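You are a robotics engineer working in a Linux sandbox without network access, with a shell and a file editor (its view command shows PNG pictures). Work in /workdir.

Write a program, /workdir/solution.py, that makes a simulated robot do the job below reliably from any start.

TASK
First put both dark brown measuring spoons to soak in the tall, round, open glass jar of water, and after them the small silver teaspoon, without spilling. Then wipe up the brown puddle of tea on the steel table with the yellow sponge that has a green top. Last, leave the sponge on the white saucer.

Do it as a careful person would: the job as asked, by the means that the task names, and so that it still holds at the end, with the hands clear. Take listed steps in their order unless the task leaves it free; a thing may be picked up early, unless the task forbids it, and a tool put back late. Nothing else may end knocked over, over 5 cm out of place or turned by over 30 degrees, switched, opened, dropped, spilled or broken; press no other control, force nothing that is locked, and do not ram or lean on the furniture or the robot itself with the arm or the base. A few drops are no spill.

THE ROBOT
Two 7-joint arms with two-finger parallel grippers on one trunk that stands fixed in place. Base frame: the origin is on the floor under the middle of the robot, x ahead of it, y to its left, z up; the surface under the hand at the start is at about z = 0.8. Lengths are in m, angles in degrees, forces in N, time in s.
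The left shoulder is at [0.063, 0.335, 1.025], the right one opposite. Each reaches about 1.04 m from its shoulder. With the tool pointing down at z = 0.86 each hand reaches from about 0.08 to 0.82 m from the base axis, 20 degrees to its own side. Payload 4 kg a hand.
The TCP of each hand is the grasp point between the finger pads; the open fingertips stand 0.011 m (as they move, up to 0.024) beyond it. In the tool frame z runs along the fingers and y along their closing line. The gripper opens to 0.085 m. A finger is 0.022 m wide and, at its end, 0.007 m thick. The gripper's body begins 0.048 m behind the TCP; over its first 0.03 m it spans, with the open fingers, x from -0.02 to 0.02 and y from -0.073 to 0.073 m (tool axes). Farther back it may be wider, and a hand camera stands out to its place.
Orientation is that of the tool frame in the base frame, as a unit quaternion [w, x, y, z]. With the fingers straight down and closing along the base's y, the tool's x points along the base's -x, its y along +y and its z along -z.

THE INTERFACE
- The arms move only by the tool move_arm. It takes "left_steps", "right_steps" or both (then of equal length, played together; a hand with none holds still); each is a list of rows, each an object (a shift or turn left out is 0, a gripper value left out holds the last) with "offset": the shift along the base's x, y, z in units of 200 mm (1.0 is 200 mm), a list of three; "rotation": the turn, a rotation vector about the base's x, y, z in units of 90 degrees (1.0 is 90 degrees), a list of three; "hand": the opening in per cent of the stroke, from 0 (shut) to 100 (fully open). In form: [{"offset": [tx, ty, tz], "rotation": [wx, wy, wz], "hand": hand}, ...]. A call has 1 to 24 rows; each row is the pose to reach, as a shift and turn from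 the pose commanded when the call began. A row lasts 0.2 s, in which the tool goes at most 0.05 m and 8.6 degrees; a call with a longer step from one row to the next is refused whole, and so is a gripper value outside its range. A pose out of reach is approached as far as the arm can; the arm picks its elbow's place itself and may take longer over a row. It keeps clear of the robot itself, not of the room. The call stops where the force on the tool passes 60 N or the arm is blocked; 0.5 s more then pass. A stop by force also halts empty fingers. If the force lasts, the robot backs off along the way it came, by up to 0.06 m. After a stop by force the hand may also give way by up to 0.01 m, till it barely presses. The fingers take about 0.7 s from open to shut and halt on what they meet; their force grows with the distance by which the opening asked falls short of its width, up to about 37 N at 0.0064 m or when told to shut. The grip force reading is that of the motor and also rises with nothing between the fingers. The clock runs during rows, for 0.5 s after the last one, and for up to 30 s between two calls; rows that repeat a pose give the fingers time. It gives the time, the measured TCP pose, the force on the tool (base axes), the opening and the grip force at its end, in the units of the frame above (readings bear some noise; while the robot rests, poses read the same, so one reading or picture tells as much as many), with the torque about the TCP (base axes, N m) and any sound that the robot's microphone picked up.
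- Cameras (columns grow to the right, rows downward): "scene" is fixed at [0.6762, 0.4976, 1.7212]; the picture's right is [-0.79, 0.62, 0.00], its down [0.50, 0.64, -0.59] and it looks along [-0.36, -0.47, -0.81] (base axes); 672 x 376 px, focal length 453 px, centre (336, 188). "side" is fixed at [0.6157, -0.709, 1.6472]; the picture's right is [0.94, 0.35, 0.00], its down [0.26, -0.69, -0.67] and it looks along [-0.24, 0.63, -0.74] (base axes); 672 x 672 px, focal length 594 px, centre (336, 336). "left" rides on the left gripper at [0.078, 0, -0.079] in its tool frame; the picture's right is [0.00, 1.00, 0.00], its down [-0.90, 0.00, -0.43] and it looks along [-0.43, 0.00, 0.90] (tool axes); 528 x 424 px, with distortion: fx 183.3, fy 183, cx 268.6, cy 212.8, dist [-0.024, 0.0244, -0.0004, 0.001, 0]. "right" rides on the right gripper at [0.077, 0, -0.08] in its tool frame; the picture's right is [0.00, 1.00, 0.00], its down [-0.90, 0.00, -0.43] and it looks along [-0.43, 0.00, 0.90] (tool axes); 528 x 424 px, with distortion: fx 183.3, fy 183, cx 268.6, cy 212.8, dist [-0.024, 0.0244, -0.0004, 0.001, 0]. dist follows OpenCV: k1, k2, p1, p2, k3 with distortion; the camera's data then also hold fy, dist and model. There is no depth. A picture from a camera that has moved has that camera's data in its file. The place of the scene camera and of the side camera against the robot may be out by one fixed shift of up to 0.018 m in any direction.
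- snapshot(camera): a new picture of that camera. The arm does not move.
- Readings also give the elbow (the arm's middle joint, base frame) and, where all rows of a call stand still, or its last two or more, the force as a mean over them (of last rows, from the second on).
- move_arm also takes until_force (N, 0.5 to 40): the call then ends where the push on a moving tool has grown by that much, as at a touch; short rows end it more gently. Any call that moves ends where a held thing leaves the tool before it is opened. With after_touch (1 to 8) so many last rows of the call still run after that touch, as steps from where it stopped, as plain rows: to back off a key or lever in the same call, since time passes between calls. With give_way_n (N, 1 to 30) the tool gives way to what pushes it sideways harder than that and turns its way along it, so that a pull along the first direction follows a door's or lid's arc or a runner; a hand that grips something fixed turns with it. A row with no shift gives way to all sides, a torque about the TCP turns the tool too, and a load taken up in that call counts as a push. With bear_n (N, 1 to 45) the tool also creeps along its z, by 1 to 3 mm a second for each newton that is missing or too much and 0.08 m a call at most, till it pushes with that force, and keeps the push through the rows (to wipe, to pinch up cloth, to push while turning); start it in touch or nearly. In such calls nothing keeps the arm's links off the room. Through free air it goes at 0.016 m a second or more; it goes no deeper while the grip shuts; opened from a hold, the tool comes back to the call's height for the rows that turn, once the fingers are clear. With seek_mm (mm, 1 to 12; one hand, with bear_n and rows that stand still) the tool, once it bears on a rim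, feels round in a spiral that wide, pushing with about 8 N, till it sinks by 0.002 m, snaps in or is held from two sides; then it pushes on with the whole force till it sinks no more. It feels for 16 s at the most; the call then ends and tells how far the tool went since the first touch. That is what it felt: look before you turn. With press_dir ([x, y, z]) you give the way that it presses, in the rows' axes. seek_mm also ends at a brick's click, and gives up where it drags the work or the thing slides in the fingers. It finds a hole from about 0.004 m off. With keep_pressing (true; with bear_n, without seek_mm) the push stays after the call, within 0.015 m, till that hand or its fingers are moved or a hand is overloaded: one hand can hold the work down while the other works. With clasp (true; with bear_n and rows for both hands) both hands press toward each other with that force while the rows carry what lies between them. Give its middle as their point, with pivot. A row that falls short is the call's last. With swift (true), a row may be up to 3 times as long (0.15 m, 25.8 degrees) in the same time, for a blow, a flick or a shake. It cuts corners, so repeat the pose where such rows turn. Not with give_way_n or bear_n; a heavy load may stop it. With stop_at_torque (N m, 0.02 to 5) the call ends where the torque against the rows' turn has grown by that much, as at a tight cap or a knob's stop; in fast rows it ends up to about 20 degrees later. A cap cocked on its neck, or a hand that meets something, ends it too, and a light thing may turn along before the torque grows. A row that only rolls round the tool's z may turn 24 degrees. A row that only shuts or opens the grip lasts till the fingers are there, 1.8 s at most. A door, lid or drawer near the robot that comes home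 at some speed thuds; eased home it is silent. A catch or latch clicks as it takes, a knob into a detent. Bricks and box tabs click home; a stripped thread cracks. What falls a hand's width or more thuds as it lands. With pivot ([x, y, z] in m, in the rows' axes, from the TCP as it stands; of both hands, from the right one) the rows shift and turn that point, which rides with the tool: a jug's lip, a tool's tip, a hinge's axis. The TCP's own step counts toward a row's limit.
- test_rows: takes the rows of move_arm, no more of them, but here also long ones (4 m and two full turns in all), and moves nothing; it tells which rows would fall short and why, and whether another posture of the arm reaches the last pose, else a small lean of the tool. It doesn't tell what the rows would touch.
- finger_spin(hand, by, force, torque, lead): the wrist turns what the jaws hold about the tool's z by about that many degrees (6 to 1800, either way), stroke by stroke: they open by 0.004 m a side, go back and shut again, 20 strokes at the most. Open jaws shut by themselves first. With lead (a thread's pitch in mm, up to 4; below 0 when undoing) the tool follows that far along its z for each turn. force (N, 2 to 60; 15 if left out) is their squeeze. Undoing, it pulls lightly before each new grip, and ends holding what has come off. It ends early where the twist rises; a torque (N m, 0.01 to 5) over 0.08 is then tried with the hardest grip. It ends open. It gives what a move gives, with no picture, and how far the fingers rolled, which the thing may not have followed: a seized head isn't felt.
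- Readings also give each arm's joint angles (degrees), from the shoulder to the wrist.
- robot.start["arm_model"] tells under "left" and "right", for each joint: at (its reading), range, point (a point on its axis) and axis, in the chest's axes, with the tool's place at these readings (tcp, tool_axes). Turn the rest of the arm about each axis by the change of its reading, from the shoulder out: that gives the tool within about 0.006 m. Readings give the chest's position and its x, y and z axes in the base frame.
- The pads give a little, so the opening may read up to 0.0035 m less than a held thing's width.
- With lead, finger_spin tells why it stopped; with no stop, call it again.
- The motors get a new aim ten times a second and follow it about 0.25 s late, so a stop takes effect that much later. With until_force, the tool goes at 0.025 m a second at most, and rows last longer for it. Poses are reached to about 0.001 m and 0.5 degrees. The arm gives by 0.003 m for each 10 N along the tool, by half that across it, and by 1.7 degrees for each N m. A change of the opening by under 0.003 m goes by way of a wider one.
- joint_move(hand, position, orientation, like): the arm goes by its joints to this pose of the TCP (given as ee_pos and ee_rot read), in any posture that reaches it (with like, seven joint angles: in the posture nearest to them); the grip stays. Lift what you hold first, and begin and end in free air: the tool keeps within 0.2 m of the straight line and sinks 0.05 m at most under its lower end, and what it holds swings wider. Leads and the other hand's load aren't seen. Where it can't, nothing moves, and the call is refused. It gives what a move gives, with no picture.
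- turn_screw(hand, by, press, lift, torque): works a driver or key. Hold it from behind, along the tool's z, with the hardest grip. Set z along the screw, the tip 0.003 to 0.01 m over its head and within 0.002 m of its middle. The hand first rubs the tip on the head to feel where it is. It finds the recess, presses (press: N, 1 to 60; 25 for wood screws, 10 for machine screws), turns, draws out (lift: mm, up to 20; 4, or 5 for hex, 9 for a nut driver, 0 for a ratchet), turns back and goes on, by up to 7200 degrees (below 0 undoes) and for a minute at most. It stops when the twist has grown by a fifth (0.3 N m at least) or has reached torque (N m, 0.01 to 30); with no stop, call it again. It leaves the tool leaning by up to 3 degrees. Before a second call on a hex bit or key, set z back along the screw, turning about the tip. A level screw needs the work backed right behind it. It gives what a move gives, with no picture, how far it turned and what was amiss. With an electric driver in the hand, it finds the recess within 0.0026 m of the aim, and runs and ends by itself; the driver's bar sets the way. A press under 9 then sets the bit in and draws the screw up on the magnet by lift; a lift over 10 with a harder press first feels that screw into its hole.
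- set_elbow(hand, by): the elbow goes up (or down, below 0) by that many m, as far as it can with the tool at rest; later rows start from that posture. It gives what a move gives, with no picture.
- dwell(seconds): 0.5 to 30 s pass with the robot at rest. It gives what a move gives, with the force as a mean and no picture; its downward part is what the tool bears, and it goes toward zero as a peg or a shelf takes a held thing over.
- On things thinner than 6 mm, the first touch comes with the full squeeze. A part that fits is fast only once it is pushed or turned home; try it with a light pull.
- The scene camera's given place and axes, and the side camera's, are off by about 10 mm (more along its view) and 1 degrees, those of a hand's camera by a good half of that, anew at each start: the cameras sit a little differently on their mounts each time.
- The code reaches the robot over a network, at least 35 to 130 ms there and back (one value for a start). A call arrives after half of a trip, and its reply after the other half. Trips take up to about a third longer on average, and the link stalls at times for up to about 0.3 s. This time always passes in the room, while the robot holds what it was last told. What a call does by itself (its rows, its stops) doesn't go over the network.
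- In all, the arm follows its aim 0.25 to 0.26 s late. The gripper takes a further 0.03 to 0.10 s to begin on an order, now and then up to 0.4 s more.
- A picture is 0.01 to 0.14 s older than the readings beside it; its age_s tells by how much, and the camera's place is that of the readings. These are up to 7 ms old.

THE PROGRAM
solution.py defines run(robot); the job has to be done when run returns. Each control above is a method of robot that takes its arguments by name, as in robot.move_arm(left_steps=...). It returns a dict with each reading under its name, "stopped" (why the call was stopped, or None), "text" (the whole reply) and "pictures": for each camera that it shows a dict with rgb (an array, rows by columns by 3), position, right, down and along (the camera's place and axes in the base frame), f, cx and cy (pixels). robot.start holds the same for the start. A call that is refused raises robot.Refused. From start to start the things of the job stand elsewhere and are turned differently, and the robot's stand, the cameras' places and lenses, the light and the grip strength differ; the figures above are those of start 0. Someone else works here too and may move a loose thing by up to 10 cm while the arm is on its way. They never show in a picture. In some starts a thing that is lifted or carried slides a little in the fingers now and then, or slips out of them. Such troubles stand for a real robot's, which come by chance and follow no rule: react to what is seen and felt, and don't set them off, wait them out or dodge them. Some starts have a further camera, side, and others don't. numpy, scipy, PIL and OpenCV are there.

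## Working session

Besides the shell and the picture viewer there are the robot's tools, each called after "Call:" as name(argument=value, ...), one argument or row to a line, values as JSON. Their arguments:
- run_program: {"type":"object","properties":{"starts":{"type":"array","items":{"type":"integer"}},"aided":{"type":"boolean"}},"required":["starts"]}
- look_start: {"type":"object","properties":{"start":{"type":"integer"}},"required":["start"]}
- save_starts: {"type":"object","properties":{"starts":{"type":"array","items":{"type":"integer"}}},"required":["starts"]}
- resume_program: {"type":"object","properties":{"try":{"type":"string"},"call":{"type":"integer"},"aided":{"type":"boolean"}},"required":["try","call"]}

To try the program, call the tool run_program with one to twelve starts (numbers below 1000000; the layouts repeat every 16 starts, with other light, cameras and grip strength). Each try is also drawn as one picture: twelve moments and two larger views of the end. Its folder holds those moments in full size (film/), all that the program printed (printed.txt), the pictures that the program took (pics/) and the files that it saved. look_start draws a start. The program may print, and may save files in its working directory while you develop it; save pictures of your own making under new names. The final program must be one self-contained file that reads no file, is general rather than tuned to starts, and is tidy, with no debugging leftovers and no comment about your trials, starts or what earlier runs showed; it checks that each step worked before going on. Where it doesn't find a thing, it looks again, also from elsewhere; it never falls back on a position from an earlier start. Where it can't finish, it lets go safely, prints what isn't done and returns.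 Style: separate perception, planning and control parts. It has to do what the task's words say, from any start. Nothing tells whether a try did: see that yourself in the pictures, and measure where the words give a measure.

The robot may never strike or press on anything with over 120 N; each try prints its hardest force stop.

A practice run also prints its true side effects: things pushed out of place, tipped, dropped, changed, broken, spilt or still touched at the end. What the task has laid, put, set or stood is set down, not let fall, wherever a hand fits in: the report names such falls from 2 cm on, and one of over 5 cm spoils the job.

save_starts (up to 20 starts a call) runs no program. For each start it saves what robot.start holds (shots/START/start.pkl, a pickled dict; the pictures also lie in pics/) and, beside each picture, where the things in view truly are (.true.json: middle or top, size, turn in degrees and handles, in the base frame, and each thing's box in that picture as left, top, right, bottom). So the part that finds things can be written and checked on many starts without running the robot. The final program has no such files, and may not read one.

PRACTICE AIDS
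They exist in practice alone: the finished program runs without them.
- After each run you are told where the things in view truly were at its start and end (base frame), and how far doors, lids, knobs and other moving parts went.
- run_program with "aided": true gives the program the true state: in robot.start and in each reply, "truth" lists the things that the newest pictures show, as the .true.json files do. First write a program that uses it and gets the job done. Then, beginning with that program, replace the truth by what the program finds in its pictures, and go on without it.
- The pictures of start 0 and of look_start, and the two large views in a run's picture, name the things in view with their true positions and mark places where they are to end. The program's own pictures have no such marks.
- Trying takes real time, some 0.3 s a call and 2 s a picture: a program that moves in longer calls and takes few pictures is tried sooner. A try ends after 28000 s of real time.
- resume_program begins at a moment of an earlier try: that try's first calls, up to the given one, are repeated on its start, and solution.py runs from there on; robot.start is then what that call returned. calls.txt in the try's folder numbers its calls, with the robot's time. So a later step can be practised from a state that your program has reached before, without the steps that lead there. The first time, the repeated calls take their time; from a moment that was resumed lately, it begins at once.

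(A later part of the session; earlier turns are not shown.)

```bash
cd /workdir; cat src/e_ctl.py; cat src/x_spy.py src/x_resume.py src/x_drag.py; cat t38.py
```

```text
# ======================================================================================
# Control
# ======================================================================================

class Setback(Exception):
    """A step did not work out; the table has to be looked at again."""


@dataclass
class Load:
    """What a hand holds: points on it in the tool frame, the grasp that took it, and where the hand last had it."""
    points: np.ndarray
    grasp: Grasp
    last_pose: np.ndarray


class Arm:
    """Moves one arm through poses and keeps its latest readings."""

    MAX_ROWS = 20

    def __init__(self, robot, side):
        self.robot, self.side = robot, side
        self.reply = robot.start
        self.mount = stated_mount(robot.start["pictures"][side], self.pose)
        self.load = None

    def view(self):
        return View(self.robot.snapshot(camera=self.side)["pictures"][self.side], self.pose, self.mount)

    def reading(self, name):
        return self.reply[f"{self.side}_{name}"]

    @property
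    def opening(self):
        return self.reading("opening")

    @property
    def pose(self):
        """The measured pose."""
        w, x, y, z = self.reading("ee_rot")
        turned = Rotation.from_quat([x, y, z, w]) * Rotation.from_euler("y", 180, degrees=True)
        yaw, roll, pitch = turned.as_euler("ZXY", degrees=True)
        pose = np.array([*self.reading("ee_pos"), yaw, -pitch, roll])
        swing = bearing(pose[:3] - WRIST_TO_TCP * tool_axes(pose)[:, 2] - shoulder(self.side))
        rough = rough_yaw(self.side, MIRROR[self.side] * swing, self.reading("joint angles")[6])
        pose[3] = rough + wrap(yaw - rough)
        return pose

    @property
    def line(self):
        """Shoulder, elbow, wrist and TCP."""
        pose = self.pose
        return np.array([shoulder(self.side), self.reading("elbow"), pose[:3] - WRIST_TO_TCP * tool_axes(pose)[:, 2], pose[:3]])

    @property
    def body(self):
        """Points on the hand and on what it holds, in the tool frame."""
        return np.vstack([hand_points(self.opening), *([self.load.points] if self.load else [])])

    def is_at(self, pose, tolerance, turn_tolerance):
        turned = Rotation.from_matrix(tool_axes(pose) @ tool_axes(self.pose).T).magnitude()
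        return np.linalg.norm(pose[:3] - self.pose[:3]) < tolerance and np.degrees(turned) < turn_tolerance

    def play(self, poses, opening=None, **options):
        """One call of move_arm. Returns why it did not get to the last pose, or None."""
        offsets = (poses[:, :3] - self.pose[:3]) / 0.2
        turns = Rotation.from_matrix(tool_axes(poses) @ tool_axes(self.pose).T).as_rotvec(degrees=True) / 90
        rows = [{"offset": offset.tolist(), "rotation": rotation.tolist()} for offset, rotation in zip(offsets, turns)]
        if opening is not None:
            rows[0]["hand"] = stroke_percent(opening)
        try:
            self.reply = self.robot.move_arm(**{f"{self.side}_steps": rows}, **options)
        except self.robot.Refused as refusal:
            return str(refusal)
        stopped = self.reply["stopped"]
        if self.load:
            self.load.last_pose = self.pose
            if self.opening < THINNEST_HANDLE or "left the tool" in (stopped or ""):
                self.load, stopped = None, "what it held slipped out"
        if not stopped and not self.is_at(poses[-1], 0.02 if "bear_n" in options else 0.007, 3.0):
            stopped = "the arm fell short"
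        return stopped

    def follow(self, waypoints, step=None, turn_step=7.5, opening=None, **options):
        """Goes through the waypoints, easing in and out. Returns why it did not arrive, or None."""
        waypoints = np.vstack([self.pose, waypoints])
        lengths = path_lengths(waypoints, step or (0.03 if self.load else 0.04), turn_step)
        if lengths[-1] < 0.07 and opening is None:
            return None
        calls = int(np.ceil(lengths[-1] / (self.MAX_ROWS - 2)))
        for begin, end in itertools.pairwise(np.linspace(0, lengths[-1], calls + 1)):
            rows = np.arange(int(np.ceil(end - begin)) + 2)
            speed = np.minimum(np.minimum(rows + 1, rows[::-1] + 1) / 3, 1)
            poses = poses_along(waypoints, lengths, begin + (end - begin) * np.cumsum(speed) / speed.sum())
            if stopped := self.play(poses, opening, **options):
                return stopped
            opening = None
        return None

    def move(self, waypoints, **options):
        if stopped := self.follow(waypoints, **options):
            raise Setback(f"the {self.side} arm did not arrive: {stopped}")

    def touch(self, waypoints, step, force=2.5):
        """Creeps through the waypoints; True if it met something on the way."""
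        stopped = self.follow(waypoints, step=step, turn_step=2.0, until_force=force)
        if stopped and "as much as was asked" not in stopped:
            raise Setback(f"the {self.side} arm did not arrive: {stopped}")
        return bool(stopped)

    def rise(self, height):
        self.move(shifted(self.pose, dz=height), step=0.015)

    def trim(self, goal):
        """Takes out what the arm is off by, at the end of a move."""
        if not self.is_at(goal, 0.0015, 1.0):
            self.move(goal, step=0.01)

    def straighten(self):
        """The elbow creeps round from move to move, but the plans count on it being up. Needs free air."""
        if abs(self.reading("joint angles")[2]) > 30:
            with contextlib.suppress(self.robot.Refused):
                self.reply = self.robot.joint_move(
                    hand=self.side, position=list(self.reading("ee_pos")), orientation=list(self.reading("ee_rot")),
                    like=np.nan_to_num(joint_angles(self.side, self.pose)[0]).tolist())

    def set_opening(self, opening):
        self.reply = self.robot.move_arm(**{f"{self.side}_steps": [{"hand": stroke_percent(opening)}]})

    def let_go(self, opening):
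        self.load = None
        self.set_opening(opening)


def stroke_percent(opening):
    return float(np.clip(100 * opening / FULL_OPENING, 0, 100))



import pickle,time,traceback,sys
LOG=[];OUT=open('dbg.txt','w')
np.set_printoptions(precision=4,suppress=True,linewidth=250)
def D(*a): OUT.write(' '.join(map(str,a))+'\n'); OUT.flush()
def chain():
    f=sys._getframe(2); n=[]
    while f:
        if isinstance(f.f_locals.get('self'),Job) and not f.f_code.co_name.startswith('<'): n.append(f.f_code.co_name)
        f=f.f_back
    return [x for x in n if x not in('go','look','look_from_both_sides','go_to_look','look_down_on','travel','persist')] or ['-']
class Spy:
    def __init__(s,robot):
        s.r=robot; s.start=robot.start; s.Refused=robot.Refused; s.last=robot.start
        for c,p in s.start['pictures'].items(): s.keep(c,'start',p,s.start)
    def keep(s,c,tag,pic,r):
        T=r.get('truth'); T=T['things'] if isinstance(T,dict) else T
        LOG.append(dict(cam=c,tag=tag,pic=pic,truth=T,read={a:v for a,v in s.last.items() if a not in('pictures','text','truth')},
            mount={a.side:a.mount for a in JOB[0].arms} if JOB else None,scene=plain(JOB[0].scene) if JOB else None))
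        if T and tag not in('start','sweep'): D('    truth',[(t['name'][:5],t['centre'],t.get('yaw'),t.get('tilt')) for t in T if any(n in t['name'] for n in('spoon','jar','sponge','saucer'))])
    def __getattr__(s,n):
        def f(**k):
            r=getattr(s.r,n)(**k); tag=chain()[0]
            if n=='snapshot':
                D(f"  pic {len(LOG)} {k['camera']} {tag}"); s.keep(k['camera'],tag,r['pictures'][k['camera']],r)
            else:
                s.last=r; h='left' if 'left_steps' in k or k.get('hand')=='left' else 'right'
                D(f"  {r['time']:6.1f} {tag[:14]:14} {h[0]} {len(k.get(h+'_steps',[])):2} {''.join(x[0].upper() for x in k if 'steps' not in x):1} p{r[h+'_ee_pos']} q{[round(x) for x in r[h+'_joint angles']]} F{r[h+'_force']} w{r[h+'_opening']} g{r[h+'_grasp_force']} {(r['stopped'] or '')[:80]} {r.get('sound','')}")
            return r
        return f
def plain(x):
    if isinstance(x,SpoonKind): return x.name+('' if x.bowl_depth>0 else ' down')
    if isinstance(x,Hold): return dict(kind=plain(x.kind),axes=x.axes,origin=x.origin)
    if hasattr(x,'__dataclass_fields__'): return {k:plain(getattr(x,k)) for k in x.__dataclass_fields__}
    if isinstance(x,(list,tuple)): return [plain(v) for v in x]
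    return x
def brief(x):
    if isinstance(x,Spoon): return f'{plain(x.kind)}{x.place}'
    if isinstance(x,Hold): return f'hold bowl{x.bowl} end{x.end} ang {x.angle:.1f}'
    if isinstance(x,(list,tuple)): return '['+', '.join(brief(v) for v in x)+']'
    if isinstance(x,np.ndarray) and x.size>40: return f'{x.shape} mean {x.mean(0)}'
    if isinstance(x,Outline): return 'outline'
    if isinstance(x,float): return f'{x:.3f}'
    return ' '.join(str(x).split())
def traced(name):
    g=globals()[name]
    def f(*a,**k):
        t=time.process_time(); r=g(*a,**k); D(f'    {name} {brief(r)} ({time.process_time()-t:.1f}s)')
        if name=='find_hold' and LOG: LOG[-1]['hold']=plain(a[1])
        return r
    globals()[name]=f
for _n in [n for n in list(globals()) if n.startswith('find_')]+'possible_spoons still_there sponge_in_fingers plan_dip plan_drag spoon_grasp sponge_grasp saucer_grasp wiping_strokes'.split(): traced(_n)
JOB=[]
_init=Job.__init__
def _j(s,robot): _init(s,robot); JOB[:]=[s]
Job.__init__=_j
_si=Setback.__init__
def _s(s,*a): _si(s,*a); D('SETBACK',*a)
Setback.__init__=_s
def print(*a,_p=print,**k):
    _p(*a,**k)
    if not k and sys.exc_info()[0] not in (None,Setback): D('EXC',traceback.format_exc()); _p('EXC',traceback.format_exc()[-300:])
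_run=run
def run(robot):
    LOG.clear(); JOB.clear(); spy=Spy(robot)
    try: _run(spy)
    except Exception: D(traceback.format_exc()); print('EXC',traceback.format_exc()[-400:])
    print('t',spy.last['time'])
    for e in LOG: e['pic']={**e['pic'],'rgb':cv2.imencode('.png',e['pic']['rgb'])[1]}
    pickle.dump(LOG,open('log.pkl','wb'))

SOAKED=2
_run2=run
def run(robot):
    robot.move_arm(left_steps=[{'offset':[0,0,0.15*i]} for i in range(1,9)])
    start=dict(robot.move_arm(left_steps=[{'hand':100}])); start['pictures']={c:robot.snapshot(camera=c)['pictures'][c] for c in('left','right')}
    class R:
        Refused=robot.Refused
        def __getattr__(s,n): return start if n=='start' else getattr(robot,n)
    _i=Job.__init__
    def j(s,r): _i(s,r); s.soaking['measuring spoon']=SOAKED
    Job.__init__=j
    _g=Job.get_bearings
    def g(s): _g(s); s.look_into_jar()
    Job.get_bearings=g
    _run2(R())

def _test(robot):
    job=Job(robot); job.get_bearings(); arm=job.left
    def one(spoon,along,z,pitch,direction,force):
        kind=spoon.kind
        spoon=job.look_at_spoon(kind,spoon)
        space=job.space(arm,spoon)
        tips=spoon.point(along,z+tip_lift(pitch,0,0))
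        g=best_grasp(space,[(Grasp(pose_placing([0,0,fingertip_z(0)],tips,yaw,pitch),0.0),abs(wrap(yaw-spoon.angle,180))/90) for yaw in all_yaws('left')])
        D('TEST',kind.name,along,pitch,direction,force,g)
        job.travel(arm,g.above(0.04),spoon,opening=0.0)
        t=arm.touch(g.above(-0.012),0.003,force=1.5); D('touched',t,arm.pose-g.pose); arm.view()
        sh=0.06*heading(spoon.angle+direction)
        k=dict(bear_n=force,press_dir=[0,0,-1]) if force else {}
        D('stop',arm.follow(shifted(arm.pose,*sh),step=0.006,**k)); arm.view()
        arm.rise(0.05); arm.set_opening(0.05)
        new=job.look_at_spoon(kind,spoon.moved(sh)); D('RESULT',kind.name,along,pitch,direction,force,'asked',sh,'point moved',(new.point(along)-spoon.point(along))[:2],'turned',wrap(new.angle-spoon.angle))
        return new
    def open_dir(spoon):
        def room(d): return min(job.space(arm,spoon).gap_to_things(np.array([spoon.moved(0.06*heading(spoon.angle+d)).point(a) for a in np.linspace(0,spoon.kind.length,8)])),0.06)-abs(spoon.moved(0.06*heading(spoon.angle+d)).middle[0]-0.45)*0.2
        return max((90,-90,60,-60,120,-120),key=room)
    m=job.scene.lying(MEASURING_SPOON)[0]; t=job.scene.lying(TEASPOON)[0]
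    for along,z,pitch,force in((0.17,0.008,0,3),(0.03,0.005,0,3),(0.1,0.012,-25,3),(0.17,0.008,-25,0)):
        try: m=one(m,along,z,pitch,open_dir(m),force)
        except Setback as e: D('fail',e); job.clear_hands()
    for along,z,pitch,force in((0.1175,0.005,0,3),(0.02,0.002,0,3),(0.07,0.009,-25,3),(0.1175,0.005,-25,3)):
        try: t=one(t,along,z,pitch,open_dir(t),force)
        except Setback as e: D('fail',e); job.clear_hands()
    job.clear_hands()
_run=_test
"""teaspoon against the tub"""
from t33 import *
L=pickle.load(open('runs/027_start76/log.pkl','rb'))
sc=scene(L[36]); sc.front_x=L[36]['scene']['front_x']; sp=sc.spoons[0]; print(sp.place,sc.front_x)
space=M.Space(sc,'left',other,None,(sp,))
g=M.spoon_grasp(space,sp); print('bump gap',space.gap_to_clutter(M.placed(g.above(0.04),M.hand_points(g.opening))),'full',space.gap_to_clutter(M.placed(g.pose,M.hand_points(g.opening))))
for least in(-1,-0.03,-0.02,-0.01,-0.003,0.003,0.01,0.016,0.022):
    sc.least_clutter_gap=least; t=time.process_time()
    g=M.spoon_grasp(space,sp); d=M.plan_drag(space,sp)
    print(least,'grasp',g and g.pose[3:],'drag',d,d and round(space.gap_to_clutter(M.placed(d[0].pose,M.hand_points(d[0].opening))),3),'%.1fs'%(time.process_time()-t))
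```

```bash
cd /workdir; cat src/a_head.py; grep -n "class Scene" -A75 src/c_see.py
```

```text
"""Soak three spoons in the jar, wipe up the tea, leave the sponge on the saucer.

Parts: the things, geometry and kinematics, perception, planning, control, the job.
Lengths are in metres and angles in degrees, all in the robot's base frame.
"""
import contextlib
import copy
import functools
import itertools
from dataclasses import dataclass, field, replace

import cv2
import numpy as np
from scipy import fft, ndimage, optimize
from scipy.spatial import ConvexHull
from scipy.spatial.transform import Rotation

# ======================================================================================
# The things
# ======================================================================================

TABLE_Z = 0.80
JAR_RADIUS, JAR_INNER_RADIUS = 0.05, 0.047
JAR_FLOOR_Z, WATER_Z, JAR_RIM_Z = TABLE_Z + 0.004, TABLE_Z + 0.078, TABLE_Z + 0.164
HANDLES_TOP_Z = TABLE_Z + 0.2
SPONGE_LENGTH, SPONGE_WIDTH, SPONGE_HEIGHT = 0.095, 0.064, 0.03
SAUCER_RADIUS, SAUCER_HEIGHT, SAUCER_BED_Z = 0.075, 0.02, TABLE_Z + 0.01
THINNEST_HANDLE, THICKEST_HANDLE = 0.001, 0.0045


@dataclass(frozen=True)
class SpoonKind:
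    """The shape of a lying spoon; handle lists (distance from the end, width, height) along the handle."""
    name: str
    length: float
    handle: tuple
    bowl_length: float
    bowl_width: float
    bowl_height: float
    bowl_depth: float
    grip_at: float
    dark: bool

    @property
    def bowl_at(self):
        return self.length - self.bowl_length / 2

    def width(self, along):
        return np.interp(along, *np.array(self.handle)[:, [0, 1]].T)

    def height(self, along):
        return np.interp(along, *np.array(self.handle)[:, [0, 2]].T)


MEASURING_SPOON = SpoonKind(
    "measuring spoon", 0.19, ((0, 0.02, 0.002), (0.046, 0.0175, 0.0066), (0.054, 0.0087, 0.0075),
                              (0.136, 0.0087, 0.016), (0.152, 0.015, 0.018)),
    bowl_length=0.04, bowl_width=0.04, bowl_height=0.0195, bowl_depth=0.0195, grip_at=0.024, dark=True)
TEASPOON = SpoonKind(
    "teaspoon", 0.14, ((0, 0.009, 0.001), (0.04, 0.008, 0.0035), (0.07, 0.006, 0.0093),
                       (0.083, 0.0055, 0.0118), (0.094, 0.005, 0.0105)),
    bowl_length=0.045, bowl_width=0.028, bowl_height=0.0103, bowl_depth=0.0103, grip_at=0.056, dark=False)
FACE_DOWN_SPOON = replace(MEASURING_SPOON, handle=tuple((*row[:2], 0.002) for row in MEASURING_SPOON.handle),
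                          bowl_height=0.003, bowl_depth=-0.0195)
WAYS_TO_LIE = {MEASURING_SPOON: (MEASURING_SPOON, FACE_DOWN_SPOON), TEASPOON: (TEASPOON,)}


@dataclass(eq=False)
class Spoon:
    """A spoon on the table: its middle and the direction of its bowl."""
    kind: SpoonKind
    middle: np.ndarray
    angle: float

    @property
    def place(self):
        return np.array([*self.middle, self.angle])

    def point(self, along, height=0.0):
        """A point of its middle line, measured from the end of the handle."""
        return np.array([*(self.middle + (along - self.kind.length / 2) * heading(self.angle)), TABLE_Z + height])

    def lies_like(self, other):
        """True if both take up much the same place, as no two spoons can."""
        return (other is not None and abs(wrap(self.angle - other.angle, 180)) < 12
                and segment_distance(self.middle, other.end[:2], other.bowl[:2]) < 0.01)

    def moved(self, shift):
        return Spoon(self.kind, self.middle + shift, self.angle)

    def turned(self, by, about):
        return Spoon(self.kind, about + turn(2, by)[:2, :2] @ (self.middle - about), self.angle + by)

    def points(self):
        """Points on its skin."""
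        kind = self.kind
        handle = [(along, side * kind.width(along) / 2, kind.height(along))
                  for along in np.arange(0, kind.length - kind.bowl_length, 0.014) for side in (-1, 1)]
        bowl = [(kind.bowl_at + size * x * kind.bowl_length / 2, size * y * kind.bowl_width / 2,
                 kind.bowl_height - depth * kind.bowl_depth)
                for size, depth, step in ((1, 0, 30), (0.75, 0.66, 60), (0, 1, 360))
                for x, y in heading(np.arange(0, 360, step))]
        return np.array(handle + bowl) @ turn(2, self.angle).T + self.point(0)

    @property
    def end(self):
        return self.point(0, self.kind.height(0))

    @property
    def bowl(self):
        return self.point(self.kind.bowl_at, self.kind.bowl_height)


def of_kind(kind, spoons):
    return [spoon for spoon in spoons if spoon.kind.name == kind.name]


@dataclass
class Hold:
    """A spoon in the fingers; axes and origin take a spoon that lies along x at (0, 0) to the tool frame."""
    kind: SpoonKind
    axes: np.ndarray
    origin: np.ndarray

    @classmethod
    def taken(cls, spoon, pose):
        """The pads turn the handle into line as they shut."""
        to_tool = tool_axes(pose).T
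        spoon = spoon.turned(wrap(pose[3] - spoon.angle, 180), about=(pose[:3] + PINCH @ to_tool)[:2])
        return cls(spoon.kind, to_tool @ turn(2, spoon.angle), to_tool @ ([*spoon.middle, 0] - pose[:3]))

    def slipped(self, pivot, dx, dz=0.0, twist=0.0, dy=0.0):
        turned = turn(1, pivot) @ turn(2, twist)
        return Hold(self.kind, turned @ self.axes, turned @ (self.origin - PINCH) + PINCH + [dx, dy, dz])

    def rolled(self, sign):
        """The same spoon with its handle rolled over, so that it lies flat between the pads."""
        kind = self.kind
        grip = Spoon(kind, np.zeros(2), 0).point(kind.grip_at, kind.height(kind.grip_at))
        slope = bearing([0.02, kind.height(kind.grip_at + 0.01) - kind.height(kind.grip_at - 0.01)])
        axes = self.axes @ turn(0, 90 * sign) @ turn(1, slope)
        return Hold(kind, axes, self.in_tool(grip) - axes @ grip)

    @property
    def on_its_side(self):
        return abs(self.axes[1, 2]) > 0.7

    def in_tool(self, points):
        return points @ self.axes.T + self.origin

    @property
    def end(self):
        return self.in_tool(Spoon(self.kind, np.zeros(2), 0).end)

    @property
    def bowl(self):
        return self.in_tool(Spoon(self.kind, np.zeros(2), 0).bowl)

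    @property
    def angle(self):
        """From the fingers' direction toward the camera's side."""
        x, _, z = self.bowl - self.end
        return np.degrees(np.arctan2(x, z))

    def points(self):
        return self.in_tool(Spoon(self.kind, np.zeros(2), 0).points())


@dataclass
class Sponge:
    middle: np.ndarray
    angle: float
    bottom_z: float

    @property
    def raised(self):
        return self.bottom_z > TABLE_Z

    @property
    def place(self):
        return np.array([*self.middle, self.angle])


@dataclass
class Scene:
    """What has been found on the table.

    guesses holds what may be spoons, and standing (bowl, end) of the spoons in the jar, from the jar's axis.
    puddle holds the map cells of the whole puddle, and tea those that are still wet.
    front_x is where the table's front edge is taken to be: just before the nearest of the things as they first lay.
    least_clutter_gap is how far inside the open ground a grasping hand has to stay, once it has bumped into something.
    """
    jar: np.ndarray = None
    spoons: list = field(default_factory=list)
    guesses: list = field(default_factory=list)
    standing: list = field(default_factory=list)
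    sponge: Sponge = None
    saucer: np.ndarray = None
    puddle: np.ndarray = None
    tea: np.ndarray = None
    open_ground: list = field(default_factory=list)
    front_x: float = 0.0
    least_clutter_gap: float = -np.inf

    def lying(self, kind):
        return of_kind(kind, self.spoons)

    def update_spoons(self, seen):
        """Each spoon just seen replaces the nearest known one of its kind."""
        for spoon in seen:
            if known := [other for other in self.lying(spoon.kind) if other not in seen]:
                self.spoons.remove(min(known, key=lambda other: distance(other.middle, spoon.middle)))
            self.spoons.append(spoon)
        self.note_open_ground()

    def blocks(self):
        """Each thing with its outline as a rounded segment, and the height of its top."""
        if self.jar is not None:
            yield self.jar, self.jar, self.jar, JAR_RADIUS + 0.005, HANDLES_TOP_Z
        if self.saucer is not None:
            yield self.saucer, self.saucer, self.saucer, SAUCER_RADIUS, TABLE_Z + SAUCER_HEIGHT
        if self.sponge is not None:
            half = 0.025 * heading(self.sponge.angle)
            yield self.sponge, self.sponge.middle - half, self.sponge.middle + half, 0.035, self.sponge.bottom_z + SPONGE_HEIGHT
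        for spoon in self.spoons:
            top = TABLE_Z + abs(spoon.kind.bowl_depth) + 0.005
            yield spoon, spoon.end[:2], spoon.bowl[:2], spoon.kind.width(0) / 2, top
            yield spoon, spoon.bowl[:2], spoon.bowl[:2], spoon.kind.bowl_width / 2, top

    def note_open_ground(self):
        """The table between the things of the job is free; beyond them anything may stand."""
        for _, a, b, radius, _ in self.blocks():
            self.open_ground += [point[:2] for end in (a, b) for point in ring(end, radius + 0.03, TABLE_Z)]
        if self.puddle is not None:
            self.open_ground += [point[:2] for point in ring(self.puddle.mean(0), 0.1, TABLE_Z)]
```

```bash
cd /workdir; ls runs | tail -5; ls runs | grep 025; grep -h "RESULT\|fail" runs/025*/dbg.txt; grep -n "SETBACK\|plan_drag\|spoon_grasp" runs/029_start76/dbg.txt | cut -c1-220 | awk 'NR<=14'; grep -n "SETBACK" runs/029_start76/dbg.txt | cut -c1-100 | head -30
```

```text
028_start83
028_start85
028_start86
028_start87
029_start76
025_start0
RESULT measuring spoon 0.17 0 60 3 asked [0.0298 0.0521] point moved [0.029  0.0396] turned -1.8353337076486014
RESULT measuring spoon 0.03 0 -60 3 asked [ 0.0284 -0.0528] point moved [ 0.0102 -0.0204] turned -0.5719875203095626
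RESULT measuring spoon 0.1 -25 60 3 asked [0.0322 0.0506] point moved [ 0.0026 -0.0013] turned -1.1243876263740162
RESULT measuring spoon 0.17 -25 60 0 asked [0.0329 0.0502] point moved [0.0331 0.0303] turned -2.885972618301139
RESULT teaspoon 0.1175 0 60 3 asked [-0.0337  0.0497] point moved [-0.0313  0.0482] turned 1.7537296956247417
26:SETBACK the jar is not found
87:    spoon_grasp Grasp(pose=array([ 0.5266, 0.5836, 0.8235, 349.7836, 0. , 0. ]), opening=np.float64(0.023933333333333334)) (0.0s)
99:    spoon_grasp None (0.1s)
100:    spoon_grasp Grasp(pose=array([ 0.5074, 0.5486, 0.8235, 349.1571, 0. , 0. ]), opening=np.float64(0.023933333333333334)) (0.0s)
101:    plan_drag [Grasp(pose=array([ 0.4686, 0.5888, 0.831 , 105. , 15. , 0. ]), opening=0.0), [-0.02 -0.0346]] (1.2s)
120:    spoon_grasp None (0.1s)
121:    spoon_grasp Grasp(pose=array([ 0.5104, 0.5305, 0.8235, 357.2665, 0. , 0. ]), opening=np.float64(0.023933333333333334)) (0.0s)
122:    plan_drag [Grasp(pose=array([ 0.4559, 0.5728, 0.829 , 105. , 0. , 0. ]), opening=0.0), [-0.0069 -0.0394]] (1.3s)
141:    spoon_grasp None (0.1s)
142:    spoon_grasp Grasp(pose=array([ 0.5092, 0.5305, 0.8235, 357.4266, 0. , 0. ]), opening=np.float64(0.023933333333333334)) (0.0s)
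143:    plan_drag [Grasp(pose=array([ 0.4547, 0.5726, 0.829 , 105. , 0. , 0. ]), opening=0.0), [-0.0069 -0.0394]] (1.2s)
162:SETBACK the fingers don't get round the teaspoon
194:    spoon_grasp None (0.1s)
195:    spoon_grasp Grasp(pose=array([ 0.5088, 0.5302, 0.8235, 357.1791, 0. , 0. ]), opening=np.float64(0.023933333333333334)) (0.0s)
26:SETBACK the jar is not found
162:SETBACK the fingers don't get round the teaspoon
279:SETBACK the fingers don't get round the teaspoon
381:SETBACK the teaspoon is not where it was
498:SETBACK the fingers don't get round the teaspoon
619:SETBACK the fingers don't get round the teaspoon
673:SETBACK the teaspoon is not where it was
795:SETBACK the fingers don't get round the teaspoon
848:SETBACK the teaspoon is not where it was
950:SETBACK the teaspoon is not where it was
1046:SETBACK the teaspoon is not where it was
1105:SETBACK the teaspoon is not where it was
1199:SETBACK the teaspoon is not where it was
1300:SETBACK the teaspoon is not where it was
1375:SETBACK the teaspoon is not where it was
```

```bash
cd /workdir; grep -n "^def \|^class " src/c_see.py; sed -n '/^def possible_spoons/,/^def find_sponge/p' src/c_see.py
```

```text
11:class Cue:
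45:def sample(image, pixels):
52:class View:
105:def ground_grid(low, high):
110:def grid_round(middle, reach):
115:class Outline:
189:def ellipse(middle, half_length, half_width, count, first=0, last=360):
194:def search(views, outline, grid, angles, count, allowed=True):
222:def climb(score, start, steps):
231:def fit_to_edges(model, start, spread, reaches):
247:def refine(views, outline, place):
255:def locate(views, outline, grid, least, angles=(0,), count=1, allowed=True, likely=()):
271:def pad_outline():
284:def stated_mount(picture, tool_pose):
290:class Calibration:
321:def spoon_outline(kind):
333:def side_outline(kind):
343:def circle_outline(radius, z, cue):
347:def sponge_outline(bottom_z):
362:def find_landmarks(views):
369:def find_jar(views, grid, last_place):
376:def find_saucer(views, grid):
380:def find_sponge(views, grid, saucer):
390:def sponge_in_fingers(view):
400:def sureness(views, spoon):
407:def possible_spoons(views, kind, grid, count, scene):
427:def find_spoons(views, kind, grid, count, scene):
431:def still_there(view, outline, place, leeway):
437:def spoon_between_fingers(view, spoon):
441:def fit_hold(view, hold):
465:def find_hold(view, hold, opening):
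472:def darkness(view):
478:def possible_stands():
492:def standing_spheres(standing):
501:def silhouette(view, stand):
511:def find_standing(views, jar):
532:def tea_patches(views, grid, least_tint):
549:def find_puddle(views, sponge):
555:def find_tea_left(views, puddle):
def possible_spoons(views, kind, grid, count, scene):
    """(sureness, spoon) for what may be spoons of a kind on the table, the surest first; count are looked for."""
    allowed = np.ones(grid.shape[:2], bool)
    for thing, a, b, radius, _ in scene.blocks():
        if thing.kind.dark and not kind.dark if isinstance(thing, Spoon) else thing is not scene.saucer:
            allowed &= segment_distance(grid, a, b) > radius + 0.004
    found = []
    for way in WAYS_TO_LIE[kind]:
        if sum(sure > 1.7 for sure, _ in found) < count:
            likely = [spoon.place for spoon in scene.spoons + scene.guesses if spoon.kind is way]
            places = locate(views, LYING_OUTLINES[way], grid, 0.05, ALL_ANGLES, count + 2, allowed, likely)
            spoons = [Spoon(way, place[:2], place[2]) for _, place in places]
            found += [(sureness(views, spoon), spoon) for spoon in spoons]
    apart = []
    for sure, spoon in sorted(found, key=lambda entry: -entry[0]):
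        if sure > 0.4 and not any(spoon.lies_like(other) for _, other in apart):
            apart.append((sure, spoon))
    return apart


def find_spoons(views, kind, grid, count, scene):
    return [spoon for sure, spoon in possible_spoons(views, kind, grid, count, scene)[:count] if sure >= 1]


def still_there(view, outline, place, leeway):
    """True if a thing, of which a part may be hidden, lies no farther than that from where it was seen."""
    place_now = refine([view], outline, place)
    return outline.at(place_now).visible_score(view, 0.3) > 0.45 and distance(place_now, place) < leeway


def spoon_between_fingers(view, spoon):
    return still_there(view.down_to(0.28), SPOON_OUTLINES[spoon.kind], spoon.place, 0.012)


def fit_hold(view, hold):
    """(quality, hold) for the slide and the pivot that fit the view best.

    A spoon pivots the more readily the longer its lever is, and hardly at all with its handle flat between the pads.
    """
    kind = hold.kind
    lever = kind.bowl_at - kind.grip_at
    loose, twist = 0.5 if hold.on_its_side else 500 * lever**2, np.degrees(0.002 / lever)
    whole = side_outline(kind) if hold.on_its_side else SPOON_OUTLINES[kind]
    beyond_fingers = whole.only(whole.points[:, 0] + kind.length / 2 > kind.grip_at + 0.014)

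    def outline(slip):
        slipped = hold.slipped(*slip)
        return beyond_fingers.moved(slipped.axes, slipped.origin)

    def match(slip):
        return outline(slip).visible_score(view, 0.4) - abs(slip[0]) / loose / 40 - abs(slip[1]) * 4

    trials = itertools.product(np.arange(-40, 31, 2.0), np.arange(-0.018, 0.013, 0.002), [0], [-twist, 0, twist], [0])
    slip = fit_to_edges(lambda slip: [(view, outline(slip), 2.0)], np.array(max(trials, key=match)),
                        np.array([loose, 0.005, 0.0005, twist, 0.0005]), (4, 3, 2))
    return outline(slip).visible_score(view, 0.4), hold.slipped(*slip)


def find_hold(view, hold, opening):
    """The spoon as it now sits in the fingers; None if it isn't seen. A narrow opening tells that it has rolled over."""
    guesses = [hold.rolled(-1), hold.rolled(1)] if opening < THICKEST_HANDLE and not hold.on_its_side else [hold]
    fits = [fit_hold(view.in_tool_frame(), guess) for guess in guesses]
    return best_of(fit for fit in fits if fit[0] > 0.37)


def darkness(view):
    """For each pixel, from 0 to 1, how much darker it is than its surroundings."""
    grey = view.picture["rgb"].mean(2).astype(np.uint8)
    return np.clip((np.log(cv2.medianBlur(grey, 61) + 12.0) - view.light.mean(2)) / 0.2, 0, 1).astype(np.float32)


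def possible_stands():
    """All ways (bowl, end) in which a measuring spoon may stand in the jar, from the jar's axis."""
    def disc(radius, step):
        points = np.array(list(itertools.product(np.arange(-radius, radius + 1e-6, step), repeat=2)))
        return points[np.linalg.norm(points, axis=1) <= radius]

    floor = JAR_FLOOR_Z + MEASURING_SPOON.bowl_length / 2 - 0.003
    bowls = np.array([[*spot, z] for spot in disc(0.036, 0.004) for z in (floor, floor + 0.022, floor + 0.044)])
    ends = disc(0.072, 0.004)
    bowls, ends = np.repeat(bowls, len(ends), 0), np.tile(ends, (len(bowls), 1))
    rise = np.sqrt(MEASURING_SPOON.bowl_at**2 - distance(bowls, ends) ** 2)
    return np.stack([bowls, np.column_stack([ends, bowls[:, 2] + rise])], 1)


def standing_spheres(standing):
    """Centres and radii of balls that together make up the measuring spoons in the jar."""
    kind = MEASURING_SPOON
    along = np.append(np.arange(0.006, kind.handle[-1][0], 0.006), kind.bowl_at)
    radii = np.append(kind.width(along[:-1]) / 2, kind.bowl_width / 2)
    centres = [end + np.outer(along / kind.bowl_at, bowl - end) for bowl, end in standing]
    return np.reshape(centres, (-1, 3)), np.tile(radii, len(standing))


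def silhouette(view, stand):
    """The pixels that a standing measuring spoon covers, at half the picture's size."""
    centres, radii = standing_spheres([stand])
    sizes = radii * view.focal[0] / ((centres - view.position) @ view.axes[:, 2])
    mask = np.zeros(view.light.shape[:2], np.uint8)
    for x, y, size in np.round(16 * np.column_stack([view.project(centres), sizes])).astype(int).tolist():
        cv2.circle(mask, (x, y), size, 1, -1, shift=4)
    return mask[::2, ::2] > 0


def find_standing(views, jar):
    """The one or two measuring spoons in the jar whose silhouettes best explain what is dark in the views."""
    darks, stands, axis = [darkness(view) for view in views], possible_stands(), np.append(jar, 0)
    for share, (view, dark) in itertools.product(np.linspace(0, 0.9, 10), zip(views, darks)):
        points = axis + stands[:, 0] + share * (stands[:, 1] - stands[:, 0])
        stands = stands[sample(cv2.dilate(dark, np.ones((3, 3))), view.project(points))[:, 0] > 0.6]
    if not len(stands):
        return []
    stands = np.random.default_rng(0).permutation(stands)[:1500]
    pixels = [np.flatnonzero([silhouette(view, axis + stand) for view in views]) for stand in stands]
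    used = np.unique(np.concatenate(pixels))
    covered = np.float32([np.isin(used, own) for own in pixels])
    worth = np.array(darks)[:, ::2, ::2].ravel()[used] - 0.4
    shared = (covered * worth) @ covered.T
    alone = shared.diagonal()
    together = (alone[:, None] + alone - shared) * (np.linalg.norm(stands[:, None, 0] - stands[:, 0], axis=2) > 0.022)
    if together.max() > 1.08 * alone.max() > 0:
        return [stands[index] for index in np.unravel_index(together.argmax(), together.shape)]
    return [stands[alone.argmax()]] if alone.max() > 50 else []


def tea_patches(views, grid, least_tint):
    """The patches of the table that are tinted like tea, each as its cells' (x, y), the largest first.

    A tint has to show in most of the views that cover it, which leaves out what the steel mirrors.
    """
    tints = []
    for view in views:
        light, shown = view.from_above(grid, TABLE_Z)
        tint = -np.diff(cv2.GaussianBlur(light, (0, 0), 0.8), axis=2)
        tints.append(np.where(shown[..., None], tint - (np.median(tint[shown], 0) if shown.any() else 0), np.inf))
    covering = np.isfinite(tints).sum(0)
    middle = np.take_along_axis(np.sort(tints, 0), np.maximum(covering - 1, 0)[None] // 2, 0)[0]
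    red, yellow = np.moveaxis(np.where(covering > 1, middle, 0), 2, 0)
    labels, count = ndimage.label((yellow > least_tint) & (red > 0) & (red < yellow))
    return sorted((grid[labels == label] for label in range(1, count + 1)), key=len, reverse=True)


def find_puddle(views, sponge):
    patches = [patch for patch in tea_patches(views, TABLE_GRID, 0.11)
               if len(patch) * CELL**2 > 0.001 and (sponge is None or distance(patch.mean(0), sponge.middle) > 0.065)]
    return next(iter(patches), None)


def find_tea_left(views, puddle):
    """The cells in and round the puddle's place that still show tea."""
    patches = tea_patches(views, grid_round(puddle.mean(0), 0.15), 0.07)
    return np.vstack([np.zeros((0, 2))] + [patch for patch in patches if len(patch) >= 3
                                           and distance(patch.mean(0), puddle).min() < 0.04])
```

```bash
cd /workdir; sed -n '84,162p' runs/029_start76/dbg.txt | grep -v truth | cut -c1-200; echo ......; sed -n '345,381p' runs/029_start76/dbg.txt | cut -c1-260
```

```text
    possible_spoons [[1.429, teaspoon[  0.5128   0.586  169.7836]]] (0.6s)
    find_spoons [teaspoon[  0.5128   0.586  169.7836]] (0.6s)
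    spoon_grasp Grasp(pose=array([ 0.5266, 0.5836, 0.8235, 349.7836, 0. , 0. ]), opening=np.float64(0.023933333333333334)) (0.0s)
   335.9 reach_down     l  9   p[0.5265, 0.5843, 0.8936] q[-3, 44, 48, 83, -34, 68, -115] F[0.4, 0.2, 0.2] w0.0234 g0.1  
   337.8 reach_down     l 16 U p[0.5265, 0.5847, 0.8782] q[-3, 45, 47, 84, -35, 66, -114] F[-0.8, 0.2, 1.4] w0.0234 g0.1 stopped in row 6 (left hand): the force on the tool changed by as much as was a
   339.6 pick_spoon     l  6   p[0.5274, 0.5848, 0.9274] q[-2, 42, 49, 80, -32, 72, -116] F[0.7, -0.6, -0.6] w0.0234 g0.1  
   341.2 look_at_spoon  l  4   p[0.5532, 0.6045, 0.9611] q[-6, 44, 47, 68, -31, 80, -115] F[-0.4, 0.3, -0.2] w0.0234 g0.1  
  pic 27 left look_at_spoon
   344.0 look_at_spoon  l 10   p[0.5635, 0.4645, 0.96] q[4, 35, 34, 79, -20, 72, -74] F[0.4, -0.8, 0.0] w0.0234 g0.1  
  pic 28 left look_at_spoon
    possible_spoons [[1.668, teaspoon[  0.5136   0.5859 169.1571]]] (0.4s)
    find_spoons [teaspoon[  0.5136   0.5859 169.1571]] (0.4s)
    spoon_grasp None (0.1s)
    spoon_grasp Grasp(pose=array([ 0.5074, 0.5486, 0.8235, 349.1571, 0. , 0. ]), opening=np.float64(0.023933333333333334)) (0.0s)
    plan_drag [Grasp(pose=array([ 0.4686, 0.5888, 0.831 , 105. , 15. , 0. ]), opening=0.0), [-0.02 -0.0346]] (1.2s)
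   350.0 reach_down     l 17   p[0.5007, 0.5473, 1.0297] q[-18, 32, 14, 67, -5, 89, 19] F[0.0, 0.6, 0.0] w0.0001 g35.1  
   354.0 reach_down     l 17   p[0.4689, 0.5891, 0.9] q[-23, 31, 1, 96, 18, 53, 87] F[0.4, 0.7, -0.2] w0.0001 g35.9  
   357.7 reach_down     l 15 U p[0.4674, 0.5885, 0.8367] q[-22, 36, 2, 100, 20, 43, 83] F[-0.1, -0.4, 0.7] w0.0001 g35.4  
   360.2 reach_down     l 13 U p[0.4688, 0.5882, 0.8311] q[-22, 37, 2, 101, 20, 42, 83] F[0.0, -0.6, 0.4] w0.0001 g35.5 stopped in row 10 (left hand): the force on the tool changed by as much as was a
   361.5 shut_fingers   l  3   p[0.4694, 0.5892, 0.8323] q[-22, 37, 2, 100, 20, 42, 83] F[0.3, 0.5, 0.4] w0.0001 g34.8  
   362.3 shut_fingers   l  1   p[0.4693, 0.5891, 0.8323] q[-22, 37, 2, 100, 20, 42, 83] F[0.2, 0.3, 0.1] w0.0001 g35.3  
   364.7 drag           l  9   p[0.4488, 0.5532, 0.8314] q[-18, 34, 2, 107, 21, 40, 79] F[0.2, 0.3, -0.1] w0.0001 g35.1  
   365.6 drag           l  1   p[0.4489, 0.5533, 0.8313] q[-18, 34, 2, 107, 21, 40, 79] F[0.7, -0.1, 0.5] w0.0001 g35.1  
   367.4 drag           l  6   p[0.4488, 0.5533, 0.8811] q[-20, 29, 1, 104, 20, 47, 82] F[-0.2, 0.6, -0.2] w0.0001 g35.0  
   372.0 look_at_spoon  l 19   p[0.4974, 0.5688, 0.9213] q[-17, 38, 23, 78, -15, 74, -4] F[-0.1, 0.1, -1.1] w0.0001 g35.3  
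   376.4 look_at_spoon  l 19   p[0.5441, 0.5831, 0.9605] q[0, 43, 54, 73, -34, 80, -112] F[0.8, -0.2, -0.2] w0.0001 g35.6  
  pic 29 left look_at_spoon
   378.2 look_at_spoon  l  5   p[0.5594, 0.4719, 0.9449] q[14, 47, 53, 71, -25, 84, -116] F[0.5, -0.6, 0.0] w0.0001 g35.5  
  pic 30 left look_at_spoon
    possible_spoons [[1.878, teaspoon[  0.5033   0.5705 177.2665]]] (0.5s)
    find_spoons [teaspoon[  0.5033   0.5705 177.2665]] (0.5s)
    spoon_grasp None (0.1s)
    spoon_grasp Grasp(pose=array([ 0.5104, 0.5305, 0.8235, 357.2665, 0. , 0. ]), opening=np.float64(0.023933333333333334)) (0.0s)
    plan_drag [Grasp(pose=array([ 0.4559, 0.5728, 0.829 , 105. , 0. , 0. ]), opening=0.0), [-0.0069 -0.0394]] (1.3s)
   384.6 reach_down     l 18   p[0.5076, 0.5226, 0.9222] q[-7, 28, 22, 96, -10, 52, -5] F[0.3, 0.0, 0.8] w0.0001 g35.1  
   388.8 reach_down     l 18   p[0.4561, 0.5723, 0.8988] q[-36, 30, -7, 95, 4, 55, 103] F[0.3, -0.6, -0.3] w0.0001 g36.0  
   392.6 reach_down     l 15 U p[0.4553, 0.5716, 0.8338] q[-35, 36, -6, 100, 5, 45, 102] F[-0.6, -0.2, -0.2] w0.0001 g35.4  
   394.2 reach_down     l 12 U p[0.4557, 0.5728, 0.832] q[-36, 36, -6, 100, 5, 44, 102] F[-0.2, 0.1, 0.5] w0.0001 g33.9 stopped in row 5 (left hand): the force on the tool changed by as much as was as
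   395.4 shut_fingers   l  3   p[0.4561, 0.5729, 0.833] q[-36, 36, -6, 100, 5, 44, 102] F[-0.1, -0.1, -0.4] w0.0001 g34.9  
   396.2 shut_fingers   l  1   p[0.456, 0.5728, 0.8329] q[-36, 36, -6, 100, 5, 44, 102] F[-0.1, 0.0, -0.1] w0.0001 g35.0  
   398.6 drag           l  9   p[0.4481, 0.5342, 0.8338] q[-32, 33, -6, 105, 5, 42, 98] F[-0.7, -0.1, 0.1] w0.0001 g35.5  
   399.5 drag           l  1   p[0.4481, 0.5344, 0.8337] q[-32, 33, -6, 105, 5, 42, 98] F[-0.1, -0.1, 0.1] w0.0001 g36.0  
   401.3 drag           l  6   p[0.448, 0.5338, 0.8836] q[-33, 28, -7, 102, 5, 50, 99] F[0.0, 0.2, -0.4] w0.0001 g35.5  
   405.7 look_at_spoon  l 19   p[0.5057, 0.5441, 0.9214] q[-12, 32, 23, 88, -14, 62, -8] F[-0.2, 0.1, 0.2] w0.0001 g35.5  
   410.2 look_at_spoon  l 19   p[0.5641, 0.556, 0.9593] q[2, 43, 52, 72, -33, 80, -117] F[0.1, 0.3, -0.1] w0.0001 g35.6  
  pic 31 left look_at_spoon
   412.2 look_at_spoon  l  6   p[0.5591, 0.4399, 0.9605] q[15, 37, 48, 81, -27, 74, -100] F[-0.2, 0.1, 0.1] w0.0001 g35.2  
  pic 32 left look_at_spoon
    possible_spoons [[1.681, teaspoon[  0.5022   0.5705 177.4266]]] (0.5s)
    find_spoons [teaspoon[  0.5022   0.5705 177.4266]] (0.5s)
    spoon_grasp None (0.1s)
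    spoon_grasp Grasp(pose=array([ 0.5092, 0.5305, 0.8235, 357.4266, 0. , 0. ]), opening=np.float64(0.023933333333333334)) (0.0s)
    plan_drag [Grasp(pose=array([ 0.4547, 0.5726, 0.829 , 105. , 0. , 0. ]), opening=0.0), [-0.0069 -0.0394]] (1.2s)
   418.6 reach_down     l 19   p[0.4899, 0.5291, 1.0306] q[-9, 24, 24, 80, -9, 78, 7] F[0.1, 0.0, -0.4] w0.0001 g35.6  
   423.0 reach_down     l 19   p[0.4545, 0.5725, 0.8997] q[-29, 29, 4, 96, -2, 55, 109] F[-0.1, 0.2, 0.6] w0.0001 g35.4  
   426.8 reach_down     l 16 U p[0.4545, 0.5731, 0.8332] q[-30, 35, 3, 100, -3, 44, 109] F[0.2, 0.7, 0.5] w0.0001 g35.4  
   428.5 reach_down     l 12 U p[0.4551, 0.5726, 0.832] q[-30, 36, 3, 100, -3, 44, 109] F[0.4, -0.2, 0.6] w0.0001 g34.0 stopped in row 5 (left hand): the force on the tool changed by as much as was as
   429.7 shut_fingers   l  3   p[0.4551, 0.5727, 0.8321] q[-30, 36, 3, 100, -3, 44, 109] F[0.2, 0.2, 0.4] w0.0001 g34.2  
   430.6 shut_fingers   l  1   p[0.4551, 0.5727, 0.8321] q[-30, 36, 3, 100, -3, 44, 109] F[0.0, 0.2, 0.2] w0.0001 g34.1  
   433.0 drag           l  9   p[0.448, 0.5335, 0.8328] q[-26, 33, 3, 105, -2, 42, 105] F[0.3, -1.0, -0.1] w0.0001 g35.1  
   433.8 drag           l  1   p[0.4482, 0.5338, 0.8326] q[-26, 33, 3, 105, -2, 42, 105] F[0.0, 0.0, 0.1] w0.0001 g35.3  
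   435.6 drag           l  6   p[0.4479, 0.5323, 0.8832] q[-26, 28, 3, 102, -2, 50, 104] F[-1.0, -0.1, -0.1] w0.0001 g36.0  
   440.1 look_at_spoon  l 19   p[0.5012, 0.5383, 0.9205] q[-4, 33, 34, 90, -20, 63, -2] F[1.4, -0.2, 1.2] w0.0001 g35.4  
   444.5 look_at_spoon  l 19   p[0.5552, 0.5405, 0.9603] q[8, 46, 63, 75, -40, 82, -112] F[0.5, -0.8, 0.1] w0.0001 g35.4  
  pic 33 left look_at_spoon
   446.9 look_at_spoon  l  8   p[0.5568, 0.4346, 0.9598] q[19, 39, 56, 82, -32, 76, -82] F[0.4, 0.2, 0.3] w0.0001 g35.2  
  pic 34 left look_at_spoon
    possible_spoons [[1.407, teaspoon[  0.5039   0.5701 177.3631]]] (0.5s)
    find_spoons [teaspoon[  0.5039   0.5701 177.3631]] (0.5s)
SETBACK the fingers don't get round the teaspoon
......
   748.1 reach_down     l 12 U p[0.4537, 0.5752, 0.8312] q[-26, 36, 8, 101, -7, 44, 113] F[0.1, -0.5, -0.5] w0.0 g33.9 stopped in row 7 (left hand): the force on the tool changed by as much as was as 
   749.4 shut_fingers   l  3   p[0.4538, 0.575, 0.8325] q[-26, 36, 8, 101, -7, 44, 113] F[0.0, -0.4, 0.0] w0.0 g31.5  
   750.2 shut_fingers   l  1   p[0.4537, 0.575, 0.8324] q[-26, 36, 8, 101, -7, 44, 113] F[-0.3, 0.3, -0.9] w0.0 g31.3  
   752.7 drag           l  9   p[0.446, 0.5362, 0.8326] q[-23, 33, 8, 106, -7, 42, 110] F[-0.2, 0.2, 0.3] w0.0 g31.3  
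   753.5 drag           l  1   p[0.4461, 0.5365, 0.8326] q[-23, 33, 8, 106, -7, 42, 110] F[0.0, 0.4, -0.4] w0.0 g31.8  
   755.3 drag           l  6   p[0.4464, 0.5358, 0.8826] q[-22, 28, 8, 103, -5, 50, 108] F[-0.1, -0.2, 0.3] w0.0 g31.2  
   759.8 look_at_spoon  l 19   p[0.5027, 0.5409, 0.9205] q[-1, 35, 40, 90, -25, 65, 2] F[-0.6, 0.4, 0.7] w0.0 g31.6  
   764.2 look_at_spoon  l 19   p[0.5595, 0.5466, 0.9612] q[9, 48, 68, 74, -44, 85, -110] F[-0.9, -0.4, 0.7] w0.0 g31.1  
  pic 63 left look_at_spoon
    truth [('measu', [0.635, 0.025, 0.886], 104.0, 61), ('glass', [0.628, 0.034, 0.882], 119.0, 0), ('measu', [0.617, 0.032, 0.895], -75.0, 113), ('teasp', [0.501, 0.574, 0.807], 176.0, 13), ('spong', [0.46, -0.012, 0.816], None, None), ('sauce', [0.523, -0.38
   766.4 look_at_spoon  l  7   p[0.5659, 0.4498, 0.96] q[20, 44, 64, 80, -39, 81, -91] F[-0.8, 0.1, -0.3] w0.0 g31.5  
  pic 64 left look_at_spoon
    truth [('measu', [0.635, 0.025, 0.886], 104.0, 61), ('glass', [0.628, 0.034, 0.882], 119.0, 0), ('measu', [0.617, 0.032, 0.895], -75.0, 113), ('teasp', [0.501, 0.574, 0.807], 176.0, 13), ('spong', [0.46, -0.012, 0.816], None, None), ('sauce', [0.523, -0.38
    possible_spoons [[1.542, teaspoon[  0.5007   0.5743 177.1569]]] (0.4s)
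    find_spoons [teaspoon[  0.5007   0.5743 177.1569]] (0.4s)
    spoon_grasp None (0.1s)
    spoon_grasp Grasp(pose=array([ 0.5078, 0.5342, 0.8235, 357.1569, 0. , 0. ]), opening=np.float64(0.023933333333333334)) (0.0s)
    plan_drag [Grasp(pose=array([ 0.4533, 0.5767, 0.829 , 105. , 0. , 0. ]), opening=0.0), [-0.0069 -0.0394]] (1.2s)
   772.7 reach_down     l 19   p[0.4906, 0.5353, 1.0293] q[0, 27, 40, 80, -17, 80, 15] F[0.6, 0.6, 0.5] w0.0 g30.9  
   777.2 reach_down     l 19   p[0.4535, 0.5773, 0.8977] q[-20, 30, 18, 96, -11, 56, 117] F[0.0, -0.4, 0.2] w0.0 g31.6  
   780.8 reach_down     l 15 U p[0.4535, 0.5765, 0.8349] q[-22, 36, 16, 100, -13, 46, 118] F[-0.2, 0.3, 0.9] w0.0 g31.8  
   782.9 reach_down     l 13 U p[0.454, 0.5758, 0.8317] q[-22, 36, 16, 101, -13, 45, 118] F[0.3, -0.6, 1.0] w0.0 g34.0 stopped in row 7 (left hand): the force on the tool changed by as much as was as 
   784.1 shut_fingers   l  3   p[0.4537, 0.5761, 0.8327] q[-22, 36, 16, 101, -13, 45, 118] F[0.1, -0.3, 0.2] w0.0 g31.4  
   785.0 shut_fingers   l  1   p[0.4537, 0.5761, 0.8326] q[-22, 36, 16, 101, -13, 45, 118] F[0.2, 0.0, 0.2] w0.0 g32.0  
   787.4 drag           l  9   p[0.4469, 0.5359, 0.8322] q[-18, 33, 15, 106, -12, 42, 114] F[0.3, -0.4, 0.4] w0.0 g31.6  
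   788.3 drag           l  1   p[0.4468, 0.5364, 0.8323] q[-18, 33, 15, 106, -12, 42, 115] F[0.2, 0.2, 0.8] w0.0 g32.0  
   790.1 drag           l  6   p[0.4476, 0.5368, 0.8827] q[-17, 28, 16, 103, -10, 50, 112] F[-0.5, -0.5, 0.4] w0.0 g31.9  
   794.5 look_at_spoon  l 19   p[0.4937, 0.5407, 0.9215] q[4, 36, 48, 91, -28, 66, 6] F[-0.1, 0.5, -0.3] w0.0 g31.4  
   799.0 look_at_spoon  l 19   p[0.5428, 0.5455, 0.9598] q[12, 50, 76, 78, -48, 87, -105] F[0.2, -0.1, -0.1] w0.0 g31.9  
  pic 65 left look_at_spoon
    truth [('measu', [0.635, 0.025, 0.886], 104.0, 61), ('glass', [0.628, 0.034, 0.882], 119.0, 0), ('measu', [0.617, 0.032, 0.895], -75.0, 113), ('teasp', [0.501, 0.575, 0.807], 176.0, 13), ('spong', [0.46, -0.012, 0.816], None, None), ('sauce', [0.523, -0.38
   801.6 look_at_spoon  l  9   p[0.5629, 0.4309, 0.9601] q[24, 45, 69, 81, -42, 82, -75] F[-0.2, -0.6, 0.1] w0.0 g31.9  
  pic 66 left look_at_spoon
    truth [('measu', [0.635, 0.025, 0.886], 104.0, 61), ('glass', [0.628, 0.034, 0.882], 119.0, 0), ('measu', [0.617, 0.032, 0.895], -75.0, 113), ('teasp', [0.501, 0.575, 0.807], 176.0, 13), ('spong', [0.46, -0.012, 0.816], None, None), ('sauce', [0.523, -0.38
    possible_spoons [[0.916, teaspoon[  0.5018   0.5752 177.8541]]] (0.4s)
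    find_spoons [] (0.4s)
SETBACK the teaspoon is not where it was
```

```bash
cd /workdir; grep "possible_spoons" runs/029_start76/dbg.txt | sed 's/possible_spoons//' | cut -c1-60 | awk '{print $1}' | tr -d '[,' | tr '\n' ' '; echo; sed -n '/^def sureness/,/^def possible_spoons/p' src/c_see.py; grep -n "find_spoons(" src/*.py
```

```text
1.255 0.686 0.497 1.429 1.668 1.878 1.681 1.407 0.672 1.354 2.158 1.744 1.200 2.010 0.561 1.353 1.416 1.542 0.916 0.752 1.455 1.004 1.738 1.003 1.903 0.607 1.538 1.665 1.264 1.832 1.822 0.674 1.468 0.958 0.625 1.436 2.040 1.831 1.027 1.807 0.612 1.379 0.868 0.545 1.602 1.943 1.849 0.611 0.688 1.299 1.510 1.868 0.530 0.589 1.739 0.652 0.730 1.420 1.835 1.161 0.856 0.573 1.614 1.933 1.296 0.971 0.784 1.190 1.937 0.715 
def sureness(views, spoon):
    """1 or more for a true spoon, which unlike a gleam or an edge off the table shows at one place in two views."""
    outline = LYING_OUTLINES[spoon.kind].at(spoon.place)
    best, second, *_ = sorted((outline.part_scores([view]).min() for view in views), reverse=True) + [0]
    return (best + 2 * second) / (1.35 if spoon.kind.dark else 0.6)


def possible_spoons(views, kind, grid, count, scene):
src/c_see.py:427:def find_spoons(views, kind, grid, count, scene):
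src/f_job.py:175:                seen = find_spoons(views, kind, grid_round(scene.jar, 0.24), len(known) + 1, scene)
src/f_job.py:197:        seen = find_spoons(views, kind, grid_round(spoon.middle, 0.22), self.still_to_soak(kind), self.scene)
```

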